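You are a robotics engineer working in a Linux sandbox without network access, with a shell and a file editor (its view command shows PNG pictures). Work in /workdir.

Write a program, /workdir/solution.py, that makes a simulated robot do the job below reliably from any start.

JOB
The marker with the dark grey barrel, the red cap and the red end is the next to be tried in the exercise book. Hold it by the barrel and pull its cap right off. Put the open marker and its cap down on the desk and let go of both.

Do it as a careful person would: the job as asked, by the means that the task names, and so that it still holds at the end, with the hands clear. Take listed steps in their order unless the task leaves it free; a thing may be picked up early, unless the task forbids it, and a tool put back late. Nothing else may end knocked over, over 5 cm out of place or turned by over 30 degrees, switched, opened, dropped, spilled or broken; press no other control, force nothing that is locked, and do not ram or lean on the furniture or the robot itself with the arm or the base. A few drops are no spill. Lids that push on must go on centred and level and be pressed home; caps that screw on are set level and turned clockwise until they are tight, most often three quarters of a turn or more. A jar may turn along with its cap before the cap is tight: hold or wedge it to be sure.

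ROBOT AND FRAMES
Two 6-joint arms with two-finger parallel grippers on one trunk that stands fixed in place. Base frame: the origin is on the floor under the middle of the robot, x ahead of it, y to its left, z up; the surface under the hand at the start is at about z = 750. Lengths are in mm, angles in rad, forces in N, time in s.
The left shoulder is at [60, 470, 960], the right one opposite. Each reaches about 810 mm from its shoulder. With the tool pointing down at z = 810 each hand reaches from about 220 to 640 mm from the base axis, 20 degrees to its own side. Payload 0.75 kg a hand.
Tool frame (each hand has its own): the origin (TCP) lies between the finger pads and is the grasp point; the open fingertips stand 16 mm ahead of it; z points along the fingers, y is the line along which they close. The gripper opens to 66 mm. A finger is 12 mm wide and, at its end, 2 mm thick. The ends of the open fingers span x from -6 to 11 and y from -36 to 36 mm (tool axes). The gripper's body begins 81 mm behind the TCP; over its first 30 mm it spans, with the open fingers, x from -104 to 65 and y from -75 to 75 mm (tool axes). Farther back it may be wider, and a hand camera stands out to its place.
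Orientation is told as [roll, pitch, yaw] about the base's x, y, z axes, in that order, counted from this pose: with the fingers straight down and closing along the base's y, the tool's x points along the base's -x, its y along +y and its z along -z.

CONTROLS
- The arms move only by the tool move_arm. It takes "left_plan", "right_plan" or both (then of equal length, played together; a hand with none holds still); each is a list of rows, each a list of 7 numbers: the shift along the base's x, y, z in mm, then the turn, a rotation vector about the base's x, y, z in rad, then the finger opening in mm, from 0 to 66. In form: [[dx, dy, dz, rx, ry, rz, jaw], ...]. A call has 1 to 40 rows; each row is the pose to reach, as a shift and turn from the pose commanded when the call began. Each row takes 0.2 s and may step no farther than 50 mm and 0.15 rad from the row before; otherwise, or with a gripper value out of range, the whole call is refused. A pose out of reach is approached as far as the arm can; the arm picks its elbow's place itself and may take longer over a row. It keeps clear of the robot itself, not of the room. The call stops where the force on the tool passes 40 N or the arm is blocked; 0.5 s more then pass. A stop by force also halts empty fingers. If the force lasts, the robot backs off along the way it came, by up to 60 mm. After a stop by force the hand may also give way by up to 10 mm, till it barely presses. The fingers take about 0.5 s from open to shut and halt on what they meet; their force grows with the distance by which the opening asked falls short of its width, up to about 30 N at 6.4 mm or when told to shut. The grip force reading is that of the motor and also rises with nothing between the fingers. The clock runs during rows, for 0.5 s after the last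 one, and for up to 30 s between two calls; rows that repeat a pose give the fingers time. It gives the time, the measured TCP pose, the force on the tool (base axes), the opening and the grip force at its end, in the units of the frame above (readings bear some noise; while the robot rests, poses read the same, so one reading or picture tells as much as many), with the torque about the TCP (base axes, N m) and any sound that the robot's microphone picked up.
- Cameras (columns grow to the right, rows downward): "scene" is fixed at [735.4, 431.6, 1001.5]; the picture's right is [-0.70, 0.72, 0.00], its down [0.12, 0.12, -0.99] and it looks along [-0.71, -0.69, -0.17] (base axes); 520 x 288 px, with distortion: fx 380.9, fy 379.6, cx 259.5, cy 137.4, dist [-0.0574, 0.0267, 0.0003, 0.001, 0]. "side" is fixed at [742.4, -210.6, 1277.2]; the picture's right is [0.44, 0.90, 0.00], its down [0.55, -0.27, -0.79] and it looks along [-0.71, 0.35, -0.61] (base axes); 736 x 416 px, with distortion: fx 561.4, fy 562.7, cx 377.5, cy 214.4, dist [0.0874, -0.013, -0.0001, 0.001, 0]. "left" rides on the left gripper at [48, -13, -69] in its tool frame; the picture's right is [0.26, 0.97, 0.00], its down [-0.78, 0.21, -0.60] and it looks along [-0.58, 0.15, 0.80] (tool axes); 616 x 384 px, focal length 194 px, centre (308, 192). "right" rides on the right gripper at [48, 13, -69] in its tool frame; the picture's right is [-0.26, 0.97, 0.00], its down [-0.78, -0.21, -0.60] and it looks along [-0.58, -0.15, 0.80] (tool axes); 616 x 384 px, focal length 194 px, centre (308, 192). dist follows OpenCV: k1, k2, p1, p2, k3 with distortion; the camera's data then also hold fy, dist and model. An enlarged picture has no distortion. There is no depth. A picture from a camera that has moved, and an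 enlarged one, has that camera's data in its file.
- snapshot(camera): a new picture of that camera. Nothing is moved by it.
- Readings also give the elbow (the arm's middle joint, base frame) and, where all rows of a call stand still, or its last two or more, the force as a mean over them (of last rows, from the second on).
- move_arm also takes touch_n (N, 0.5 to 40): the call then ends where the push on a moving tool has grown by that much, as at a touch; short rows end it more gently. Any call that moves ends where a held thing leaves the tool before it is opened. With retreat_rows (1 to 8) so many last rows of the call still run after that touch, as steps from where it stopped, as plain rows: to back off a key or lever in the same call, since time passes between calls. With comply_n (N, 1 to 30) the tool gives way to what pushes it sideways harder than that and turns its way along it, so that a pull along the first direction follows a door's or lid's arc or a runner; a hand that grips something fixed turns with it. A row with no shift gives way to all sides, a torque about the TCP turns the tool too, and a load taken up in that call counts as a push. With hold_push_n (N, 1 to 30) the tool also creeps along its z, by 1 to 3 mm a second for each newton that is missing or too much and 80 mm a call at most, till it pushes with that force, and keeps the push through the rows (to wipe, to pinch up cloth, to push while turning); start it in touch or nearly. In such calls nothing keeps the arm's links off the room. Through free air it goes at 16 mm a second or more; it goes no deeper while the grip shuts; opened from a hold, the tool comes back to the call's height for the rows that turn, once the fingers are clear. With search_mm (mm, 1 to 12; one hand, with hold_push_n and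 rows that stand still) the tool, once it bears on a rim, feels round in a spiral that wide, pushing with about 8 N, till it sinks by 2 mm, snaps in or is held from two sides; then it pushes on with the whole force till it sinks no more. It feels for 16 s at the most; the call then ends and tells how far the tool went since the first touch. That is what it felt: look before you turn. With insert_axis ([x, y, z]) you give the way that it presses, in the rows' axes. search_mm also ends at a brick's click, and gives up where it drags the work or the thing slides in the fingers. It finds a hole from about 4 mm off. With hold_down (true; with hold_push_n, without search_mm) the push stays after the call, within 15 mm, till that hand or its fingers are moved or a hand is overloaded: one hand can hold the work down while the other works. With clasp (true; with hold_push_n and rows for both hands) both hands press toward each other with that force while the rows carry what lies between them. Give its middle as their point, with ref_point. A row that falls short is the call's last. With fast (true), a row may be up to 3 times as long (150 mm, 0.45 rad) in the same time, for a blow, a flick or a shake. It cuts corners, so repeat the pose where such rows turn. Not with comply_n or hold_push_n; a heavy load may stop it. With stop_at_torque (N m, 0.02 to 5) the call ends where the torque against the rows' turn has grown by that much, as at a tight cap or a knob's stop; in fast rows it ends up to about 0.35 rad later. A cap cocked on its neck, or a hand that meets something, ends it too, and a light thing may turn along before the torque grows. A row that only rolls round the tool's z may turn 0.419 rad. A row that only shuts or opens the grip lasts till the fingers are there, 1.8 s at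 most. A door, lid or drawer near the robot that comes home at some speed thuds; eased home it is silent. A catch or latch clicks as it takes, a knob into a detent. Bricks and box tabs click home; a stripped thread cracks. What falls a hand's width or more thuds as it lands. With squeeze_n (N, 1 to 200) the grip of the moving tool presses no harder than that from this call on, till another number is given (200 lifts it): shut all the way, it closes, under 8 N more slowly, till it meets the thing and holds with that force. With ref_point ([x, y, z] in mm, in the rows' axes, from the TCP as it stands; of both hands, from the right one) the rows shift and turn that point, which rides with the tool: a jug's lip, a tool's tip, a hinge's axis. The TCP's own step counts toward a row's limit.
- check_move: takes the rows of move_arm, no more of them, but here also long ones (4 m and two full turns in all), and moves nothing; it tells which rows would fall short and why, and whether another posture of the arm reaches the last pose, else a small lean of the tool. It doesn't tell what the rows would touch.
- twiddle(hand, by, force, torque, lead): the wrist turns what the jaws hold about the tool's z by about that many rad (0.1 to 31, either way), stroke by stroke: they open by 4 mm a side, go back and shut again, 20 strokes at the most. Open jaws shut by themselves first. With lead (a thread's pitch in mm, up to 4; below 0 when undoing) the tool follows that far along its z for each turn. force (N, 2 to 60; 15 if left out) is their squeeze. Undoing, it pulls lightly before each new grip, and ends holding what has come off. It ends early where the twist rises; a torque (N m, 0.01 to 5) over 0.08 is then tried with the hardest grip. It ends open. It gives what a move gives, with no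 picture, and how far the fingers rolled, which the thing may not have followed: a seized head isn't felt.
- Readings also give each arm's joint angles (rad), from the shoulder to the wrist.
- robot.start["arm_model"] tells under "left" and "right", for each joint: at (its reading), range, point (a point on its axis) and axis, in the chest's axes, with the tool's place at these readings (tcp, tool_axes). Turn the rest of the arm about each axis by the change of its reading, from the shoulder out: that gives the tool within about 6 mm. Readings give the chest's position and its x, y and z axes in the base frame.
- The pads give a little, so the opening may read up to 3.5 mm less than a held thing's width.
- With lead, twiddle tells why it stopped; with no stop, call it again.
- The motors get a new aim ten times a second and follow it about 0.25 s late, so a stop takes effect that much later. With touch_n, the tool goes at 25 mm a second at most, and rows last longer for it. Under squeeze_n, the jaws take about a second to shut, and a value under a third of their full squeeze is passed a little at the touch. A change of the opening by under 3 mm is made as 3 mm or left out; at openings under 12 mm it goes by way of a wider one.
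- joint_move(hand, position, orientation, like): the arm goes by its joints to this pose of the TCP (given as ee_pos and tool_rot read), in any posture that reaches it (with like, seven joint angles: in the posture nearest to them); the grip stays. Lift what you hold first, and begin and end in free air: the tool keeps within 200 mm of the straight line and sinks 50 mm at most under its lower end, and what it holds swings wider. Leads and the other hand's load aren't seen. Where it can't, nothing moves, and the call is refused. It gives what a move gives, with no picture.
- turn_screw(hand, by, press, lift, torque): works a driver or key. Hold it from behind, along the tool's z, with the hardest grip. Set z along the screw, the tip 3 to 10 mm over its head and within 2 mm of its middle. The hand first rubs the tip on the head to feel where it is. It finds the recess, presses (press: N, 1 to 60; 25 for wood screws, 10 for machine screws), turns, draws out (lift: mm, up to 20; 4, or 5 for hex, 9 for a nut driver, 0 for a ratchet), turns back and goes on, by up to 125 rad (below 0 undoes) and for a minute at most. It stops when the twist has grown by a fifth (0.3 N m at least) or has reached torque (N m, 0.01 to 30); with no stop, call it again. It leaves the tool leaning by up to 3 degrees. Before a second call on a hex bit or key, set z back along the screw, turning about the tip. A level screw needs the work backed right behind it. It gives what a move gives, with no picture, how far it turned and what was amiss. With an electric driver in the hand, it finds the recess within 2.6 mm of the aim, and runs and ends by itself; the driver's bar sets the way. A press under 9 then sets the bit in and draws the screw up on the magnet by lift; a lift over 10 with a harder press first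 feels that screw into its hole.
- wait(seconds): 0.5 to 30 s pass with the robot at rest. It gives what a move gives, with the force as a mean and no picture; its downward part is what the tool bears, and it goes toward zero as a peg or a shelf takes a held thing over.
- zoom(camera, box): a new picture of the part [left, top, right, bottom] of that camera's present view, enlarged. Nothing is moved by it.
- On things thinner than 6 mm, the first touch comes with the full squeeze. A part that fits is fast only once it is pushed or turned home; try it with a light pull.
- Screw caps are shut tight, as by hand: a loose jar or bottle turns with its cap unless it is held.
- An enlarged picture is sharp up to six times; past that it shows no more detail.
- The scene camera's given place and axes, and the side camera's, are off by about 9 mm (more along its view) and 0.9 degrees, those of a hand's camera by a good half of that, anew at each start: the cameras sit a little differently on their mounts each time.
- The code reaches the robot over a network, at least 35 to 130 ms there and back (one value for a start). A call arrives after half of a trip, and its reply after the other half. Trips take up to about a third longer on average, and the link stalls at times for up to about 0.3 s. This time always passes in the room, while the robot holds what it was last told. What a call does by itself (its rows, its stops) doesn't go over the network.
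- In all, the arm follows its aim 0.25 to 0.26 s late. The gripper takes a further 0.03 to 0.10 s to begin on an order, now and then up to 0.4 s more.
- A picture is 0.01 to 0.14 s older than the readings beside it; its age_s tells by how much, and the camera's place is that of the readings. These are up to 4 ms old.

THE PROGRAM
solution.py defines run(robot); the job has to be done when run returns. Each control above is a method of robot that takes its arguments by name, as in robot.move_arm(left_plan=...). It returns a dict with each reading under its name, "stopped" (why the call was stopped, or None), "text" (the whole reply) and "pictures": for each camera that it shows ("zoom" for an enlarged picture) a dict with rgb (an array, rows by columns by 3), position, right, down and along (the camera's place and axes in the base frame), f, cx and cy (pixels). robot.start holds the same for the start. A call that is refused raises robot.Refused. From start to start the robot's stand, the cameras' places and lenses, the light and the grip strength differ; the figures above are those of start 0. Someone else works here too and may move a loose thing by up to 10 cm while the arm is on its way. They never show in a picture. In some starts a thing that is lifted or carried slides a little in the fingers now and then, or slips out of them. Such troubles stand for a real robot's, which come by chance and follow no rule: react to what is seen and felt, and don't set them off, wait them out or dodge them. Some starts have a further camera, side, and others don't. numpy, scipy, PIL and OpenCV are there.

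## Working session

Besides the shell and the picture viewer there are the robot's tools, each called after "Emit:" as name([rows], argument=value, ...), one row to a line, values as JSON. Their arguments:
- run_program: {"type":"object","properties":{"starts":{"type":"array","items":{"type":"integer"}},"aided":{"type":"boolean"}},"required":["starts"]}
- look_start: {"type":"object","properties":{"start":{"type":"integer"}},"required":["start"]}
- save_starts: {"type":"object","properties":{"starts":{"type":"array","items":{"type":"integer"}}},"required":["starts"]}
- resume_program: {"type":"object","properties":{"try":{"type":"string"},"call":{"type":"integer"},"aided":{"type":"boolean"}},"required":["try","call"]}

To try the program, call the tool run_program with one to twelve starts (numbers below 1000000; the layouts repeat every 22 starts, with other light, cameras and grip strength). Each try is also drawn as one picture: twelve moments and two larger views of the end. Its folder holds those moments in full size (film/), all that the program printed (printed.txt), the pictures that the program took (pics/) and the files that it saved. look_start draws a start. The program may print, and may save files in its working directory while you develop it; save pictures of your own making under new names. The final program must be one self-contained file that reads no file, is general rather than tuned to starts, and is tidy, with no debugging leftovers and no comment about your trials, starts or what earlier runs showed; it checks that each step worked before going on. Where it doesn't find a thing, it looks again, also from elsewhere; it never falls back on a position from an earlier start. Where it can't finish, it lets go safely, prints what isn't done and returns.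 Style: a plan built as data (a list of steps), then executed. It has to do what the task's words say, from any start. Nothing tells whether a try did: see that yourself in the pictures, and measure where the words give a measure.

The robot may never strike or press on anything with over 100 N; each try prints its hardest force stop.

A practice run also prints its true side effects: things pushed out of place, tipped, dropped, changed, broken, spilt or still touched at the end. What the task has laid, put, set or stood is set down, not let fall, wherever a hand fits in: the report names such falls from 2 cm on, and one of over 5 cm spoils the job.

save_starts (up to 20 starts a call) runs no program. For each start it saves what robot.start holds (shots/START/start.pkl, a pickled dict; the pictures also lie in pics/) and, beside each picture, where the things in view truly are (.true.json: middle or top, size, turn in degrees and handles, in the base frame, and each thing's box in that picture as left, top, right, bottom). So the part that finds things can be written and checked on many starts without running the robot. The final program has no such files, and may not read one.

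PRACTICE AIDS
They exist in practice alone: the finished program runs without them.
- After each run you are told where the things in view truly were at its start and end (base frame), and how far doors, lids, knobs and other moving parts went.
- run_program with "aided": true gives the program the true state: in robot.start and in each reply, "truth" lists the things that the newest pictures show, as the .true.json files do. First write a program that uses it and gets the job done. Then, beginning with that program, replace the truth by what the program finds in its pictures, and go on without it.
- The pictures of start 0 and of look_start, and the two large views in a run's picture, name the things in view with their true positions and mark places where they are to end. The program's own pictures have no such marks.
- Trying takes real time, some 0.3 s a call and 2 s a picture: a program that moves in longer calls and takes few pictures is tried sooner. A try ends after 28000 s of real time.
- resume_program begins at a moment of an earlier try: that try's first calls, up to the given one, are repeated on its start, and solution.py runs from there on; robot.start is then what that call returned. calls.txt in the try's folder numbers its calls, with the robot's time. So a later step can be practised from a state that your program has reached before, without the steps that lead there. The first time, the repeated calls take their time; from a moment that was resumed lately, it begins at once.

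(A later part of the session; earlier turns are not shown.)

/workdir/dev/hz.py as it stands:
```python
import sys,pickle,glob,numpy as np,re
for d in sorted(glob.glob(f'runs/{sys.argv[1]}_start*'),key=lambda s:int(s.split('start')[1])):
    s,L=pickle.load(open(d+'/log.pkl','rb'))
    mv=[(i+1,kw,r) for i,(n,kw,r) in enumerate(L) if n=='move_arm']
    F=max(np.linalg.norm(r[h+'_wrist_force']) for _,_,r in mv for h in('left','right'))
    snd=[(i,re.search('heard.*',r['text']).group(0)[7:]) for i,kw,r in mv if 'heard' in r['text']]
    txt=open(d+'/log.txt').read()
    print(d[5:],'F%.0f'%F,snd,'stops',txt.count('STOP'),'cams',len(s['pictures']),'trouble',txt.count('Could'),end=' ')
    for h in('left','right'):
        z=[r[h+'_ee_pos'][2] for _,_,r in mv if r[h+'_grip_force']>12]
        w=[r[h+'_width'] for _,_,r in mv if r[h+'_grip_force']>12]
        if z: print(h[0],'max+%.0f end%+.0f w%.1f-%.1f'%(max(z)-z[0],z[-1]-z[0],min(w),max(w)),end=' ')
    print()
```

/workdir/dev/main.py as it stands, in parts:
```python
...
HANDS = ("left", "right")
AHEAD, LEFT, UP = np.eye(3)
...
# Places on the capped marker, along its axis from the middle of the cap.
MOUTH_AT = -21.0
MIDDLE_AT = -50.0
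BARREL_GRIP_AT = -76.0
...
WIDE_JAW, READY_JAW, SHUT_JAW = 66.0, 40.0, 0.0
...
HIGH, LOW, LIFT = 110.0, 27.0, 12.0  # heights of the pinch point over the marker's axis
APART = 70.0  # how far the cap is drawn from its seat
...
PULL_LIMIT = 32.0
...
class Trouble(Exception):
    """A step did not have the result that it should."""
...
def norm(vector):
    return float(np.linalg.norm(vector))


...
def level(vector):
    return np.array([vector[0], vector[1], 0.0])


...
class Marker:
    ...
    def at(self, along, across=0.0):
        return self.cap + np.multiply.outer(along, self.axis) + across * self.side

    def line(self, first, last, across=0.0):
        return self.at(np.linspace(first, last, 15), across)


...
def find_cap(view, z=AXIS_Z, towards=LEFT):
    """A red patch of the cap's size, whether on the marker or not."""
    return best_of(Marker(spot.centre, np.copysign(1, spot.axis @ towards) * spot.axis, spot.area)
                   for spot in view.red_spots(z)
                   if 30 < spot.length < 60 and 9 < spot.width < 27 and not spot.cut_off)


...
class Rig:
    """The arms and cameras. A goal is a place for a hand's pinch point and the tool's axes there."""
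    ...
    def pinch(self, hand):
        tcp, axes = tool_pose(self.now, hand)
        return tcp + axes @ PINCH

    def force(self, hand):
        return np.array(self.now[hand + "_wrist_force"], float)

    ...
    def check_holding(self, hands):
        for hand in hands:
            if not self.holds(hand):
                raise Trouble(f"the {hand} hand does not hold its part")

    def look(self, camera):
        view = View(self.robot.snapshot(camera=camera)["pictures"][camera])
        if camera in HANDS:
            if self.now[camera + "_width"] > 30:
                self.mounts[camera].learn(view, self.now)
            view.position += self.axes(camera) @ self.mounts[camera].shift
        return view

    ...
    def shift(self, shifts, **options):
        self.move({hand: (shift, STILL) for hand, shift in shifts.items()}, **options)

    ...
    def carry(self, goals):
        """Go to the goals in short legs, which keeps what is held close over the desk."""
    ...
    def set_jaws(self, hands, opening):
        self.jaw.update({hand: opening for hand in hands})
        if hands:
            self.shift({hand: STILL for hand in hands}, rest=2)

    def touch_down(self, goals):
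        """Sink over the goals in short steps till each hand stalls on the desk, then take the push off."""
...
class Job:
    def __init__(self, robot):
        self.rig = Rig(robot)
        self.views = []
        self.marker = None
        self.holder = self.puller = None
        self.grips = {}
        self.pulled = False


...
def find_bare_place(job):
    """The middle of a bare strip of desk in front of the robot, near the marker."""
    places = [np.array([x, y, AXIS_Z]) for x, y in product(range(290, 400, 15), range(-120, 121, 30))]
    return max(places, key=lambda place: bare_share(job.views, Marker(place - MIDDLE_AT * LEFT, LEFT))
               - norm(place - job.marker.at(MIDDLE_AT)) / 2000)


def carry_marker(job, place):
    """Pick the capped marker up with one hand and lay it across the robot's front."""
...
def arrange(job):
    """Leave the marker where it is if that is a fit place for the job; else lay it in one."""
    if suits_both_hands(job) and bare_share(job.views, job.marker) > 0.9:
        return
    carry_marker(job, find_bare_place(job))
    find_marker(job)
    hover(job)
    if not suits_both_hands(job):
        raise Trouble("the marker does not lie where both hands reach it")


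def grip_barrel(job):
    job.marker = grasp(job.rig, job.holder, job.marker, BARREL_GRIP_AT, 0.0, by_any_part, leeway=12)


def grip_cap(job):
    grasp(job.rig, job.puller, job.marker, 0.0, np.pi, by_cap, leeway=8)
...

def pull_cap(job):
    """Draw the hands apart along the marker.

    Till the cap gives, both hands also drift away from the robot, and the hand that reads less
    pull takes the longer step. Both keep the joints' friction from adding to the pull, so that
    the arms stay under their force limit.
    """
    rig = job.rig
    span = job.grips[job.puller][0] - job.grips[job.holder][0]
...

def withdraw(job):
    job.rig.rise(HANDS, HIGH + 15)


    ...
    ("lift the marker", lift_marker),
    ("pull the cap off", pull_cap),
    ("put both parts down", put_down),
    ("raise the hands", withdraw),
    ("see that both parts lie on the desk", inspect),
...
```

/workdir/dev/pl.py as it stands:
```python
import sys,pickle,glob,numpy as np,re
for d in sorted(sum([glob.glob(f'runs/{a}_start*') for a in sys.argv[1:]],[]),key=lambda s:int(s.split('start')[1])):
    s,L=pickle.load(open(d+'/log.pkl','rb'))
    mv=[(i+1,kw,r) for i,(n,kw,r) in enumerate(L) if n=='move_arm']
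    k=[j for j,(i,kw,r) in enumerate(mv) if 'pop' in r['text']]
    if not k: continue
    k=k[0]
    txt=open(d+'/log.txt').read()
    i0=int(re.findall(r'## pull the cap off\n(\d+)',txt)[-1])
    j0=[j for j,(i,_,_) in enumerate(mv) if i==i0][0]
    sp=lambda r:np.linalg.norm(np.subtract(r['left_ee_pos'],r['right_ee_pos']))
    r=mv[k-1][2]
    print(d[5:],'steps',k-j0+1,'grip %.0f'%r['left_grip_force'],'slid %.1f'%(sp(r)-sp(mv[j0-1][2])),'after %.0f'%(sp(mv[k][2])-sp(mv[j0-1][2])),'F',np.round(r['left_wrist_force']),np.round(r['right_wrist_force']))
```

```bash
cd /workdir && python dev/hz.py 019; python dev/pl.py 019; python dev/relief.py 019; for s in 391872 850310; do echo == $s; sed -n '/## lift the marker/,/## raise the hands/p' runs/019_start$s/log.txt | cut -c1-200; done
```

```text
019_start19 F27 [(51, 'pop')] stops 0 cams 4 trouble 0 l max+20 end-0 w14.2-14.4 r max+19 end+0 w13.4-13.4 
019_start1037 F23 [(60, 'pop')] stops 0 cams 4 trouble 0 l max+25 end+1 w14.3-14.3 r max+23 end+0 w13.6-13.6 
019_start20411 F21 [(54, 'pop')] stops 0 cams 4 trouble 0 l max+16 end+0 w14.5-14.8 r max+14 end+0 w13.5-13.5 
019_start77123 F23 [(56, 'pop')] stops 0 cams 4 trouble 0 l max+18 end+1 w14.4-14.6 r max+17 end-0 w13.4-13.4 
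019_start130555 F22 [(45, 'pop')] stops 0 cams 4 trouble 0 l max+12 end-1 w14.4-14.8 r max+12 end-0 w13.7-13.7 
019_start248016 F28 [(57, 'pop')] stops 0 cams 4 trouble 0 l max+23 end-0 w14.3-14.3 r max+23 end-0 w13.4-13.4 
019_start391872 F26 [(60, 'pop')] stops 0 cams 4 trouble 0 l max+22 end+2 w14.4-14.7 r max+18 end-0 w13.5-13.5 
019_start505049 F25 [(51, 'pop')] stops 0 cams 4 trouble 0 l max+16 end+0 w14.2-14.3 r max+14 end+0 w13.4-13.4 
019_start666001 F24 [(50, 'pop')] stops 0 cams 4 trouble 0 l max+15 end+0 w14.3-14.5 r max+15 end-0 w13.3-13.3 
019_start731288 F28 [(57, 'pop')] stops 0 cams 4 trouble 0 l max+18 end+1 w14.4-14.4 r max+17 end+0 w13.3-13.3 
019_start850310 F23 [(50, 'pop')] stops 0 cams 4 trouble 0 l max+20 end+0 w14.3-14.6 r max+18 end-0 w13.4-13.4 
019_start999983 F21 [(54, 'pop')] stops 0 cams 4 trouble 0 l max+17 end+1 w14.1-14.4 r max+16 end+0 w13.4-13.4 
019_start19 steps 8 grip 33 slid 0.3 after 26 F [ -6. -14.  -6.] [ 2. 18. -5.]
019_start1037 steps 9 grip 23 slid 0.2 after 33 F [-14.  -6.  -2.] [-3. 10. -1.]
019_start20411 steps 5 grip 23 slid 0.3 after 21 F [ -6. -11.  -7.] [-0. 12. -6.]
019_start77123 steps 7 grip 33 slid -0.1 after 29 F [ -9. -14.  -5.] [ 4. 22. -6.]
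019_start130555 steps 4 grip 21 slid 0.6 after 21 F [-5. -9. -7.] [-1. 12. -9.]
019_start248016 steps 10 grip 33 slid 0.8 after 32 F [ -7. -11.  -3.] [-1. 17. -5.]
019_start391872 steps 10 grip 23 slid 14.1 after 32 F [-11.  -6.  -2.] [-3.  7. -3.]
019_start505049 steps 5 grip 33 slid 0.2 after 19 F [ -6. -11.  -8.] [ 0. 12. -6.]
019_start666001 steps 6 grip 33 slid 0.3 after 27 F [ -7. -13.  -4.] [ 1. 17. -7.]
019_start731288 steps 8 grip 33 slid -0.2 after 27 F [ -6. -14.  -6.] [-2. 16. -6.]
019_start850310 steps 10 grip 33 slid 16.1 after 35 F [-8. -7. -4.] [-3. 10. -5.]
019_start999983 steps 7 grip 33 slid 0.4 after 29 F [ -7. -14.  -6.] [ 2. 18. -5.]
cols: push before, relief, push after relief, dz relief, push after jaw, dz jaw, dxy jaw, lateral
shut 24
[[10.3  5.5  0.6 -0.3  0.7 -0.6  0.   1.6]
 [11.6  6.4  1.  -0.2  1.  -0.2  0.2  3.6]
 [14.1  8.1  3.   0.   2.9  0.   0.6  8.6]
 [17.4 10.3  4.2  0.1  4.7  0.3  1.5 13.5]
 [18.5 11.   5.   0.5  5.3  0.3  2.8 16.8]]
open 24
[[10.2  5.5  0.2 -0.1 -0.8 -0.5  0.1  1.3]
 [11.   6.   2.  -0.1  0.7 -0.2  0.5  3.2]
 [13.2  7.5  3.   0.   2.6  0.2  1.5  6.8]
 [15.   8.7  4.6  0.1  7.1  0.5  4.8 10.1]
 [15.8  9.2  5.5  0.4 10.9  0.6  6.9 11.8]]
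== 391872
## lift the marker
48 t33.6 |l d[0.  0.  8.4] p[343.1  95.2 760.4] F[ 0 -1 -7] w14.7/23 |r d[0.  0.  8.4] p[332.7   6.3 760.1] F[ 2  3 -4] w13.5/23
49 t34.4 |l d[0.  0.  8.3] p[340.2  95.1 764.2] F[  6  -9 -11] w14.7/23 |r d[0.  0.  8.3] p[329.9   5.6 764.4] F[ 3  5 -6] w13.5/23
50 t35.2 |l d[0.  0.  5.7] p[339.8  95.4 768.5] F[  2  -6 -11] w14.4/23 |r d[0.  0.  5.3] p[329.6   5.8 768.4] F[ 3  7 -7] w13.5/23
## pull the cap off
51 t36.0 |l d[3.2 2.  0. ] p[339.6  95.4 769. ] F[ -2  -4 -11] w14.4/23 |r d[ 2.8 -2.  -0. ] p[329.4   5.8 768.8] F[ 2  9 -7] w13.5/23
52 t36.8 |l d[3.2 2.4 0. ] p[341.5  95.3 770.6] F[-4 -7 -9] w14.4/23 |r d[ 2.9 -1.6 -0. ] p[331.3   5.7 770.3] F[-2  5 -6] w13.5/23
53 t37.6 |l d[3.1 1.4 0. ] p[345.2  96.1 772.5] F[ -6  -5 -10] w14.4/23 |r d[ 2.8 -2.6 -0. ] p[334.7   5.  771.8] F[-3  6 -6] w13.5/23
54 t38.4 |l d[3.2 1.7 0. ] p[349.1  96.4 774.7] F[-7  3 -4] w15.6/1 |r d[ 2.8 -2.3 -0. ] p[337.9   3.6 773.4] F[ 0  3 -7] w13.5/23
55 t39.2 |l d[3.2 2.4 0. ] p[355.5 102.9 774.8] F[-7  2 -5] w14.7/23 |r d[ 2.9 -1.6 -0. ] p[342.9  -0.8 773.2] F[ 1  6 -4] w13.5/23
56 t40.0 |l d[3.2 2.6 0. ] p[356.6 102.9 775.7] F[-8 -1 -6] w14.7/23 |r d[ 2.9 -1.3 -0. ] p[343.7  -0.7 773.8] F[-2  4 -4] w13.5/23
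57 t40.8 |l d[3.2 2.  0. ] p[358.5 102.9 777.4] F[-8 -4 -6] w14.7/23 |r d[ 2.8 -2.  -0. ] p[345.9  -0.7 775. ] F[-4  2 -4] w13.5/23
58 t41.5 |l d[3.1 1.4 0. ] p[361.1 101.9 779.2] F[-11  -2  -4] w14.7/23 |r d[ 2.8 -2.6 -0. ] p[348.6  -1.5 776.2] F[ 0 10 -3] w13.5/23
59 t42.3 |l d[3.2 2.6 0. ] p[363.3 101.8 780.9] F[-11  -6  -2] w14.7/23 |r d[ 2.9 -1.4 -0. ] p[350.7  -1.7 777.5] F[-3  7 -3] w13.5/22
60 t43.1 |l d[3.2 1.6 0. ] p[375.2 111.4 781.9] F[-7  7 -1] w14.7/23 |r d[ 2.8 -2.4 -0. ] p[360.2  -9.3 777.8] F[ 6  8 -2] w13.5/23 SOUND ['heard: pop']
61 t43.9 |l d[3.3 3.6 0. ] p[379.7 116.4 781.6] F[-8  5 -1] w14.7/23 |r d[ 3.  -0.3 -0. ] p[363.2 -13.5 777.4] F[-4 -5 -1] w13.5/23
62 t45.1 |l d[ 1.3 14.2  0. ] p[381.9 130.2 776.6] F[10 -9 -5] w14.7/23 |r d[ -1.3 -14.2  -0. ] p[359.8 -29.5 764.8] F[13 17 -8] w13.5/22
63 snapshot {'camera': 'left'} []
## put both parts down
64 t46.2 |l d[-12.   -0.1  -2.1] p[368.8 132.5 769.1] F[ 14 -10  -9] w14.7/23 |r d[-10.    0.3   3.5] p[352.5 -30.8 768.4] F[12 15 -8] w13.5/23
65 t47.2 |l d[-11.9  -1.5   1.6] p[357.2 131.5 771.6] F[ 13 -10  -8] w14.7/23 |r d[-11.9   1.2   1.7] p[340.5 -28.8 771.1] F[13 16 -9] w13.5/23
66 t48.0 |l d[-7.6 -1.3  0.4] p[349.2 130.1 772.6] F[13 -9 -8] w14.7/23 |r d[-7.3  0.   0.4] p[332.1 -29.1 772.7] F[12 14 -8] w13.5/23
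67 t48.8 |l d[-1.  -0.2 -4. ] p[349.1 128.9 772.8] F[10 -8 -4] w14.7/23 |r d[-0.5  0.2 -4. ] p[332.5 -28.  772.8] F[10 12 -5] w13.5/23
68 t49.6 |l d[-1.   0.7 -4. ] p[348.7 127.9 773.4] F[ 5 -4 -1] w14.7/23 |r d[-0.8 -0.5 -4. ] p[332.4 -27.3 773.1] F[ 8  8 -2] w13.5/23
69 t50.4 |l d[-0.7  1.4 -4. ] p[348.7 128.  773.3] F[ 5 -3  1] w14.7/23 |r d[-0.7 -1.  -4. ] p[332.6 -27.5 772.6] F[2 2 0] w13.5/23
70 t51.2 |l d[-0.7  1.3 -4. ] p[348.8 128.3 773. ] F[ 3 -2  3] w14.7/23 |r d[-0.9 -0.9 -4. ] p[331.8 -26.4 773.3] F[2 3 2] w13.5/23
71 t52.0 |l d[-0.7  1.1 -4. ] p[348.5 129.4 771.1] F[ 3 -3  5] w14.7/23 |r d[-0.3 -1.7 -4. ] p[333.2 -28.5 772.2] F[-5 -8  4] w13.5/23
72 t52.8 |l d[-0.5  0.3 -4. ] p[347.4 131.6 764.5] F[-2  1  5] w14.7/23 |r d[-1.3 -0.2 -4. ] p[331.2 -28.  769.4] F[-1 -2  4] w13.5/23
73 t53.6 |l d[ 0.2 -1.2 -4. ] p[347.3 131.5 762.4] F[-12   9   9] w14.7/24 |r d[ 0.1 -0.5 -4. ] p[329.3 -30.3 761.8] F[-11 -13   5] w13.5/23
74 t54.4 |l d[ 0.3 -1.1 -4. ] p[348.6 130.  762.2] F[-10  12  16] w14.7/23 |r d[ 1.4  1.1 -4. ] p[330.2 -29.4 760.2] F[-11 -14   7] w13.5/23
75 t55.3 |r d[ 0.8  0.4 -4. ] p[331.8 -27.4 760. ] F[-10 -15  13] w13.5/23
76 t56.1 |l d[0.  0.  8.7] p[348.7 129.7 762.1] F[-5  4  3] w14.7/23 |r d[0.  0.  7.6] p[332.5 -26.8 760. ] F[-5 -5  4] w13.5/23
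77 t57.5 |l d[0. 0. 0.] p[348.4 130.1 761.9] F[ 2 -2  1] w39.6/0 |r d[0. 0. 0.] p[325.8 -25.7 760.6] F[-8 -6  5] w39.0/0
## raise the hands
== 850310
## lift the marker
38 t26.2 |l d[0.  0.  8.4] p[342.9  43.2 765.8] F[-1  0 -6] w14.3/33 |r d[0.  0.  8.4] p[335.4 -42.8 766.6] F[-1  1 -6] w13.4/33
39 t27.0 |l d[0.  0.  8.4] p[341.   43.1 769.9] F[  0  -4 -10] w14.3/33 |r d[0.  0.  8.4] p[333.  -43.2 770.7] F[ 2  7 -9] w13.4/33
40 t27.7 |l d[0.  0.  5.6] p[340.9  43.  775.3] F[ 0 -4 -9] w14.3/33 |r d[0.  0.  5.6] p[332.5 -43.1 776.3] F[ 1  6 -9] w13.4/32
## pull the cap off
41 t28.5 |l d[ 3.2  2.  -0. ] p[341.3  42.9 776.2] F[-3 -3 -8] w14.3/33 |r d[ 2.8 -2.   0. ] p[333.1 -43.1 777.1] F[-1  5 -8] w13.4/33
42 t29.3 |l d[ 3.2  1.9 -0. ] p[343.7  44.  777.2] F[-2 -6 -8] w14.3/34 |r d[ 2.8 -2.1  0. ] p[335.3 -44.2 777.9] F[ 0  9 -7] w13.4/33
43 t30.1 |l d[ 3.2  2.1 -0. ] p[345.9  43.6 778.8] F[-4 -6 -7] w14.3/33 |r d[ 2.8 -1.8  0. ] p[337.4 -44.5 779.4] F[-3  7 -6] w13.4/33
44 t30.9 |l d[ 3.2  1.8 -0. ] p[351.1  46.7 779.8] F[-1 -1 -5] w15.7/0 |r d[ 2.8 -2.2  0. ] p[341.8 -47.3 780.3] F[ 1  5 -5] w13.4/33
45 t31.7 |l d[ 3.2  2.2 -0. ] p[355.9  50.9 779.9] F[-3 -2 -5] w14.6/33 |r d[ 2.8 -1.8  0. ] p[345.7 -50.8 780.2] F[ 0  6 -5] w13.4/34
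46 t32.5 |l d[ 3.2  2.2 -0. ] p[357.2  51.1 781. ] F[-6 -2 -6] w14.6/33 |r d[ 2.8 -1.8  0. ] p[346.9 -50.6 780.9] F[-2  5 -5] w13.4/33
47 t33.2 |l d[ 3.2  2.  -0. ] p[359.5  50.8 782.4] F[-6 -4 -4] w14.6/33 |r d[ 2.8 -2.   0. ] p[349.2 -50.9 782.2] F[-2  7 -5] w13.4/33
48 t34.0 |l d[ 3.2  2.  -0. ] p[360.9  51.2 783.4] F[-6 -7 -5] w14.6/33 |r d[ 2.8 -2.   0. ] p[350.7 -50.9 782.9] F[-3  8 -5] w13.4/33
49 t34.8 |l d[ 3.2  1.7 -0. ] p[363.1  50.7 785.3] F[-8 -7 -4] w14.6/33 |r d[ 2.8 -2.2  0. ] p[353.4 -51.4 784.3] F[-3 10 -5] w13.4/33
50 t35.5 |l d[ 3.2  2.  -0. ] p[375.4  60.7 786. ] F[-3  2  0] w14.6/33 |r d[ 2.8 -2.   0. ] p[363.9 -60.1 784.7] F[ 5  5 -2] w13.4/33 SOUND ['heard: pop']
51 t36.3 |l d[ 3.3  2.6 -0. ] p[379.4  65.  786. ] F[-5  3 -1] w14.6/34 |r d[ 2.9 -1.3  0. ] p[366.  -62.8 784.6] F[-1  1 -2] w13.4/33
52 t37.4 |l d[ 1.3 14.  -0. ] p[379.7  79.5 777.4] F[ 11 -12  -7] w14.6/33 |r d[ -1.3 -14.    0. ] p[362.7 -78.8 774.9] F[12 13 -8] w13.4/33
53 snapshot {'camera': 'left'} []
## put both parts down
54 t38.5 |l d[-12.   -0.7   0.2] p[369.5  81.2 776.5] F[ 13 -11  -8] w14.6/33 |r d[-11.    0.2   1.9] p[354.5 -80.5 777.3] F[12 11 -8] w13.4/33
55 t39.5 |l d[-11.8  -1.9   0.6] p[357.8  79.2 777.2] F[ 13 -11  -8] w14.6/33 |r d[-11.6   1.3   0.7] p[342.7 -78.9 778.7] F[13 12 -9] w13.4/33
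56 t40.3 |l d[-7.6 -1.2  0.3] p[351.   77.8 778.3] F[ 12 -10  -7] w14.6/33 |r d[-7.1  0.5 -0. ] p[335.8 -78.3 778.5] F[12 12 -8] w13.4/33
57 t41.1 |l d[-1.9 -0.  -4. ] p[349.   77.6 777.3] F[ 10 -10  -5] w14.6/33 |r d[-1.4  0.  -4. ] p[334.9 -77.6 778.3] F[10 10 -5] w13.4/33
58 t41.8 |l d[-0.5  0.1 -4. ] p[349.5  75.9 777.6] F[ 7 -5 -2] w14.6/33 |r d[-0.7 -0.4 -4. ] p[333.9 -77.6 777.1] F[ 9  9 -4] w13.4/33
59 t42.6 |l d[-0.8  1.3 -4. ] p[349.6  76.4 776.2] F[ 5 -4 -1] w14.6/33 |r d[-0.  -0.4 -4. ] p[333.9 -76.6 777.4] F[2 3 1] w13.4/33
60 t43.4 |l d[-0.9  0.9 -4. ] p[348.4  77.5 775.8] F[-3  4  2] w14.6/33 |r d[-0.  -1.1 -4. ] p[334.  -76.7 777.3] F[1 0 4] w13.4/34
61 t44.1 |l d[-0.   0.2 -4. ] p[347.9  77.4 774.7] F[-3  4  6] w14.6/32 |r d[-0.1 -1.1 -4. ] p[333.7 -77.2 775.8] F[-3 -2  4] w13.4/33
62 t44.9 |l d[ 0.3  0.2 -4. ] p[346.3  77.5 769.5] F[-10   8   4] w14.6/33 |r d[ 0.1 -0.7 -4. ] p[333.5 -78.6 771.2] F[-4 -5  5] w13.4/32
63 t45.7 |l d[ 1.4  0.2 -4. ] p[347.1  77.7 766.9] F[-9  8  7] w14.6/33 |r d[ 0.2  0.3 -4. ] p[332.9 -79.8 766.9] F[-10 -10   6] w13.4/33
64 t46.5 |l d[ 0.9  0.  -4. ] p[349.   75.7 766.3] F[-11  10   8] w14.6/32 |r d[ 0.7  1.1 -4. ] p[334.3 -77.9 766.4] F[ -9 -10  11] w13.4/33
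65 t47.2 |l d[-0.5  1.4 -4. ] p[349.5  75.4 765.7] F[-6  6 13] w14.6/33
66 t48.0 |l d[0.  0.  7.5] p[349.6  75.5 765.8] F[-6  4  4] w14.6/33 |r d[0.  0.  6.7] p[334.8 -78.  766.4] F[-7 -6  2] w13.4/33
67 t50.7 |l d[0. 0. 0.] p[349.7  75.5 765.8] F[1 0 1] w39.5/0 |r d[0. 0. 0.] p[335.8 -77.4 766.6] F[ 4  3 -1] w40.4/0
## raise the hands
```

```bash
cd /workdir && python - <<'E'
import pickle,glob
s,L=pickle.load(open('runs/019_start391872/log.pkl','rb'))
r=L[59][2]
print([k for k in r]); print(r['text'][-700:])
print(L[53][2]['text'][:900])
n=0;m=0
for d in glob.glob('runs/01[0189]_start*'):
    s,L=pickle.load(open(d+'/log.pkl','rb'))
    n+=1; m+=sum('pop' in r['text'] for _,_,r in L)==1
print(n,m)
E
cat dev/mkf.py
```

```text
['stopped', 'text', 'time', 'left_ee_pos', 'left_tool_rot', 'left_wrist_force', 'left_torque', 'left_width', 'left_grip_force', 'left_joint angles', 'left_elbow', 'right_ee_pos', 'right_tool_rot', 'right_wrist_force', 'right_torque', 'right_width', 'right_grip_force', 'right_joint angles', 'right_elbow', "left joints allow a turn about the tool's z of", "right joints allow a turn about the tool's z of", 'chest position', 'chest axes', 'heard', 'pictures']
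ue: [-0.2, -0.28, 0.22]
left_width: 14.7
left_grip_force: 23.0
left_joint angles: [0.707, 0.611, 0.0, 1.71, 0.539, 0.721, 1.642]
left_elbow: [228.0, 326.1, 1172.1]
right_ee_pos: [360.2, -9.3, 777.8]
right_tool_rot: [-0.003, 0.387, -1.667]
right_wrist_force: [5.8, 8.5, -1.9]
right_torque: [0.27, -0.16, -0.16]
right_width: 13.5
right_grip_force: 22.7
right_joint angles: [0.92, 0.733, 0.0, 1.484, 0.353, 0.623, 2.33]
right_elbow: [207.9, -274.9, 1143.1]
left joints allow a turn about the tool's z of: [4.712, -1.396]
right joints allow a turn about the tool's z of: [0.698, -5.411]
chest position: [-0.0, -0.0, 959.9]
chest axes: [[1.0, 0.0, -0.0001], [0.0, 1.0, 0.0], [0.0001, 0.0, 1.0]]
heard: pop
time: 38.4
left_ee_pos: [349.1, 96.4, 774.7]
left_tool_rot: [0.021, 0.382, 1.323]
left_wrist_force: [-6.6, 3.0, -4.0]
left_torque: [-0.07, -0.34, 0.15]
left_width: 15.6
left_grip_force: 0.8
left_joint angles: [0.771, 0.611, 0.0, 1.742, 0.553, 0.686, 1.676]
left_elbow: [218.1, 315.9, 1172.0]
right_ee_pos: [337.9, 3.6, 773.4]
right_tool_rot: [-0.007, 0.382, -1.662]
right_wrist_force: [0.3, 2.7, -6.8]
right_torque: [0.22, -0.3, -0.13]
right_width: 13.5
right_grip_force: 22.9
right_joint angles: [0.972, 0.738, 0.0, 1.491, 0.337, 0.604, 2.384]
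right_elbow: [199.0, -266.9, 1142.0]
left joints allow a turn about the tool's z of: [4.712, -1.396]
right joints allow a turn about the tool's z of: [0.698, -5.411]
chest position: [-0.2, -0.0, 959.9]
chest axes: [[1.0, 0.0, 0.0001], [0.0, 1.0, 0.0], [-0.0001, 0.0, 1.0]]
35 35
# usage: mkf.py start:fault ...   -> solution.py with injected faults
import sys,pickle
T={}
for a in sys.argv[1:]:
    n,v=a.split(':')
    s=pickle.load(open(f'shots/{n}/start.pkl','rb'))
    T[tuple(s['left_ee_pos'])]=v
H='''

SCEN = %r
ST = {}
def _before(spy):
    ST["f"] = SCEN[min(SCEN, key=lambda k: norm(np.array(k) - spy.start["left_ee_pos"]))]
    type(spy).start = dict(spy.start, pictures={k: v for k, v in spy.start["pictures"].items() if k != "side"})
    print("! fault", ST["f"])
    if ST["f"] == "blind":
        real = find_capped
        def blind(view, z=AXIS_Z):
            ST["n"] = ST.get("n", 0) + 1
            return None if ST["n"] <= 9 else real(view, z)
        globals()["find_capped"] = blind
def _hook(name, job):
    rig, f = job.rig, ST["f"]
    def drop(h):
        ST["f"] = None
        rig.set_jaws([h], 30.0)
        rig.shift({h: 12 * UP})
        rig.shift({h: 10 * UP})
        rig.set_jaws([h], SHUT_JAW)
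    if f == "stale" and name == "grip the barrel":
        ST["f"] = None
        job.marker = Marker(job.marker.cap + np.array([50., 60, 0]), job.marker.axis)
    if f == "capslip" and name == "pull the cap off": drop(job.puller)
    if f == "barrelslip" and name == "pull the cap off": drop(job.holder)
    if f == "capfall" and name == "put both parts down": drop(job.puller)
    if f == "barrelfall" and name == "put both parts down": drop(job.holder)
''' % T
open('solution.py','w').write(open('dev/main.py').read()+H+open('dev/wrap.py').read())
```

```bash
cd /workdir && cat dev/last.py; ls runs/019_start850310/pics | head -30; python dev/last.py 019_start850310 53 69 71
```

```text
import sys,pickle,cv2,numpy as np
# last.py run idx... -> montage of the snapshots at those calls
s,L=pickle.load(open(f'runs/{sys.argv[1]}/log.pkl','rb'))
ims=[]
for i in map(int,sys.argv[2:]):
    n,kw,r=L[i-1]
    im=cv2.resize(np.array(r['pictures'][kw['camera']]['rgb'])[...,::-1],(616,384));cv2.putText(im,str(i),(4,14),0,.5,(0,255,255),1);ims.append(im)
if len(ims)%2: ims.append(ims[0]*0)
cv2.imwrite('/tmp/a.png',np.vstack([np.hstack(ims[i:i+2]) for i in range(0,len(ims),2)]))
000_left.json
000_left.png
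000_right.json
000_right.png
000_scene.json
000_scene.png
000_side.json
000_side.png
001_scene.json
001_scene.png
002_right.json
002_right.png
003_left.json
003_left.png
004_side.json
004_side.png
006_right.json
006_right.png
007_left.json
007_left.png
009_right.json
009_right.png
012_right.json
012_right.png
023_right.json
023_right.png
025_left.json
025_left.png
029_left.json
029_left.pngTraceback (most recent call last):
  File "/workdir/dev/last.py", line 7, in <module>
    im=cv2.resize(np.array(r['pictures'][kw['camera']]['rgb'])[...,::-1],(616,384));cv2.putText(im,str(i),(4,14),0,.5,(0,255,255),1);ims.append(im)
                                         ~~^^^^^^^^^^
KeyError: 'camera'
```

```bash
cd /workdir && grep snapshot runs/019_start850310/log.txt | tail -6; python - <<'E'
import pickle
s,L=pickle.load(open('runs/019_start850310/log.pkl','rb'))
print(repr(L[49][2]['heard']), 'heard' in L[48][2])
E
python dev/last.py 019_start850310 37 53 71 72
```

```text
36 snapshot {'camera': 'left'} []
53 snapshot {'camera': 'left'} []
70 snapshot {'camera': 'scene'} []
71 snapshot {'camera': 'right'} []
72 snapshot {'camera': 'left'} []
73 snapshot {'camera': 'side'} []
'pop' FalseTraceback (most recent call last):
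  File "/workdir/dev/last.py", line 7, in <module>
    im=cv2.resize(np.array(r['pictures'][kw['camera']]['rgb'])[...,::-1],(616,384));cv2.putText(im,str(i),(4,14),0,.5,(0,255,255),1);ims.append(im)
                                         ~~^^^^^^^^^^
KeyError: 'camera'
```

View /tmp/a.png

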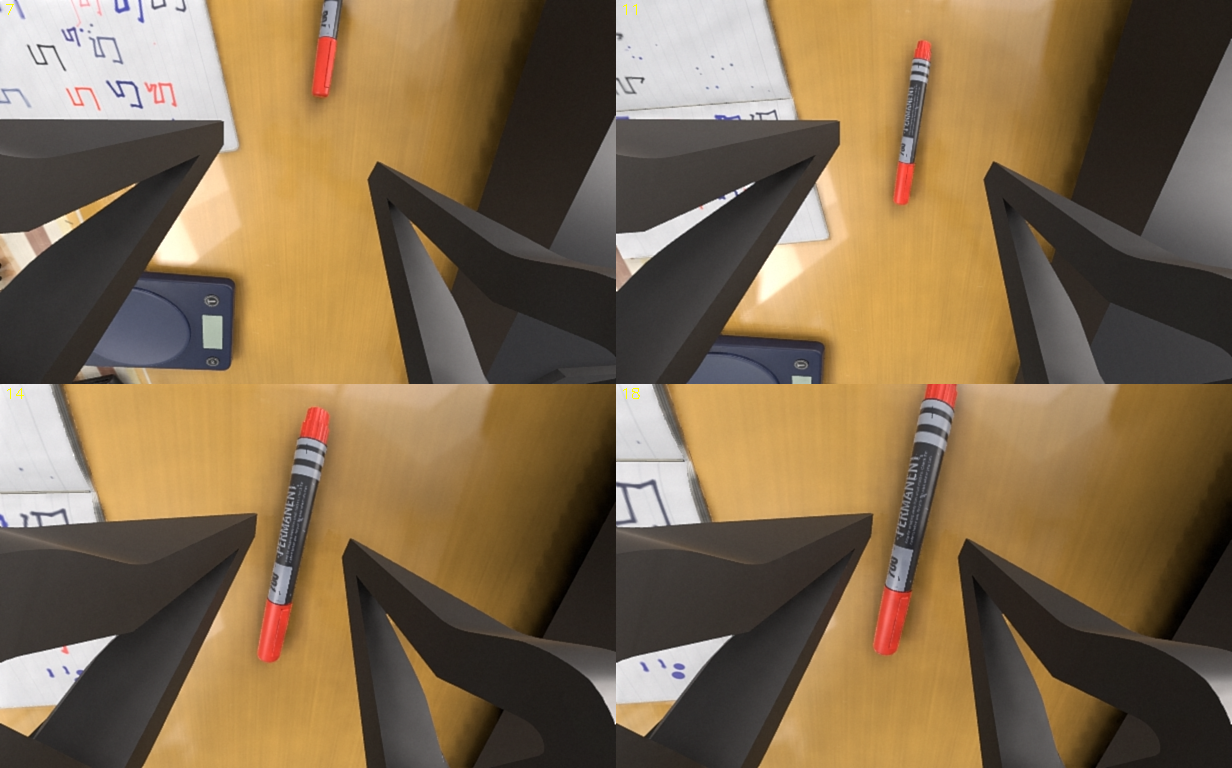

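```bash
cd /workdir && python dev/last.py 019_start850310 36 53 71 72
```

```text
(no output)
```

View /tmp/a.png

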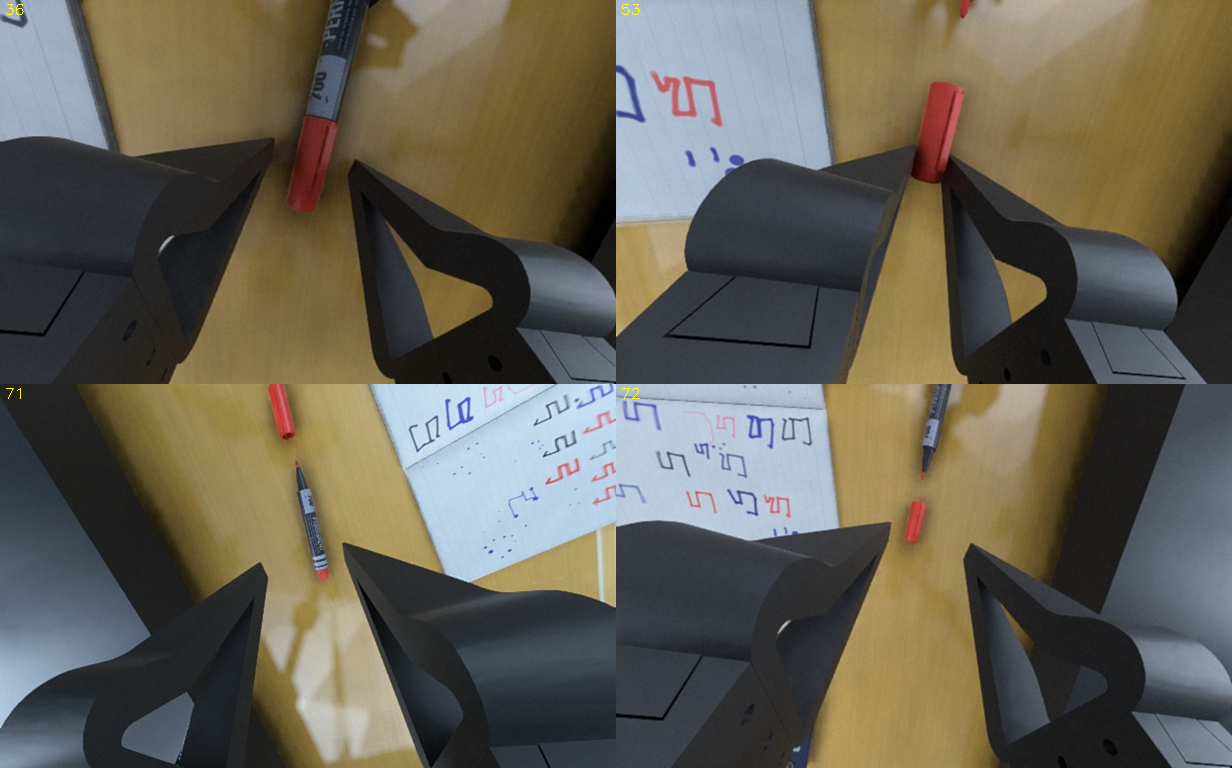

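```bash
cd /workdir && cp dev/main.py dev/main_v2.py && python - <<'E'
p='dev/main.py'
s=open(p).read()
a=s.index('def pull_cap(job):'); b=s.index('def withdraw(job):')
s=s[:a]+'''def tug(job):
    """Draw the hands a short step apart along the marker; return the step's length.

    Both hands also drift away from the robot, and the hand that reads less pull takes the longer
    step. Both keep the joints' friction from adding to the pull, so that the arms stay under
    their force limit.
    """
    rig = job.rig
    pulls = {hand: -rig.force(hand) @ job.outward(hand) for hand in HANDS}
    mean = np.mean(list(pulls.values()))
    step = 2.0 if mean < PULL_LIMIT else 0.0
    steps = {hand: step + np.clip(0.25 * (mean - pulls[hand]), -2.5, 2.5) for hand in HANDS}
    rig.shift({hand: steps[hand] * job.outward(hand) + 3 * job.marker.side for hand in HANDS})
    rig.check_holding(HANDS)
    return step


def pull_cap(job):
    """Pull till the cap gives, and note how far the parts have slid in the fingers by then."""
    job.pulled = True
    drawn = 0.0
    for _ in range(24):
        job.slid = np.clip(job.gained(), 0, 35)
        drawn += tug(job)
        if "pop" in job.rig.now.get("heard", "") or job.gained() > APART:
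            return
    job.rig.shift({hand: (job.gained() / 2 - drawn) * job.outward(hand) for hand in HANDS}, stride=5)
    raise Trouble("the cap did not give")


def draw_clear(job):
    """Ease the cap off the tip, take it well away and see that nothing sticks in it."""
    rig = job.rig
    for _ in range(8):
        if job.gained() < job.slid + TIP_AT - MOUTH_AT:
            tug(job)
    rig.shift({hand: (APART + job.slid - job.gained()) / 2 * job.outward(hand) for hand in HANDS}, stride=5)
    rig.check_holding(HANDS)
    view = rig.look(job.puller)
    cap = find_cap(view, rig.pinch(job.puller)[2], job.marker.axis)
    if cap is None or view.mean(view.grey, cap.line(-36, -27)) > 0.5 > view.mean(view.grey, cap.line(-36, -27, 14)):
        raise Trouble("the cap is not seen clear of the marker")


def put_down(job):
    """Set both parts on the desk, either side of where the marker was first taken, and open the fingers."""
    rig = job.rig
    back = level(job.home - job.marker.at(MIDDLE_AT))
    goals = {hand: (point + back + (APART + job.slid) / 2 * job.outward(hand) + LIFT * UP, axes)
             for hand, (point, axes) in job.grips.items()}
    rig.carry(goals)
    rig.touch_down(goals)
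    rig.set_jaws(HANDS, READY_JAW)


'''+s[b:]
s=s.replace('''        self.grips = {}
        self.pulled = False
''','''        self.home = None
        self.grips = {}
        self.pulled = False
        self.slid = 0.0

    def outward(self, hand):
        return self.marker.axis if hand == self.puller else -self.marker.axis

    def gained(self):
        """How far the hands have drawn apart since they took hold."""
        return sum((self.rig.pinch(hand) - point) @ self.outward(hand) for hand, (point, _) in self.grips.items())
''')
s=s.replace('''    carry_marker(job, find_bare_place(job))
''','''    job.home = None
    carry_marker(job, find_bare_place(job))
''')
s=s.replace('''by_any_part, leeway=12)
''','''by_any_part, leeway=12)
    if job.home is None:
        job.home = job.marker.at(MIDDLE_AT)
''')
s=s.replace('''MOUTH_AT = -21.0
''','''TIP_AT = 14.0
MOUTH_AT = -21.0
''')
s=s.replace('''    ("pull the cap off", pull_cap),
''','''    ("pull the cap off", pull_cap),
    ("draw the cap clear", draw_clear),
''')
open(p,'w').write(s)
E
cat > dev/mks.py <<'E'
# usage: mks.py start:hand,tug ...   -> solution.py whose grip goes slack for one pull step
import sys,pickle
T={}
for a in sys.argv[1:]:
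    n,v=a.split(':')
    s=pickle.load(open(f'shots/{n}/start.pkl','rb'))
    h,k=v.split(',')
    T[tuple(s['left_ee_pos'])]=(h,int(k))
H='''

SCEN = %r
ST = {"n": 0}
_tug, _row = tug, Rig.row
def tug(job):
    ST["n"] += 1
    ST["on"] = ST["n"] == ST["f"][1]
    try:
        return _tug(job)
    finally:
        ST["on"] = False
def row(self, hand, shift, turn):
    r = _row(self, hand, shift, turn)
    if ST.get("on") and hand == ST["f"][0]:
        r[6] = self.now[hand + "_width"] + 1.4
    return r
Rig.row = row
def _before(spy):
    ST["f"] = SCEN[min(SCEN, key=lambda k: norm(np.array(k) - spy.start["left_ee_pos"]))]
    print("! slack", ST["f"])
''' % T
open('solution.py','w').write(open('dev/main.py').read()+H+open('dev/wrap.py').read())
E
python dev/mks.py 17:left,7 22:right,8 27:right,7 19:left,6 26:right,4 25:left,8 && python -m pyflakes dev/main.py; python -c "import ast;ast.parse(open('solution.py').read())"
```

```text
python3.13: No module named pyflakes
```

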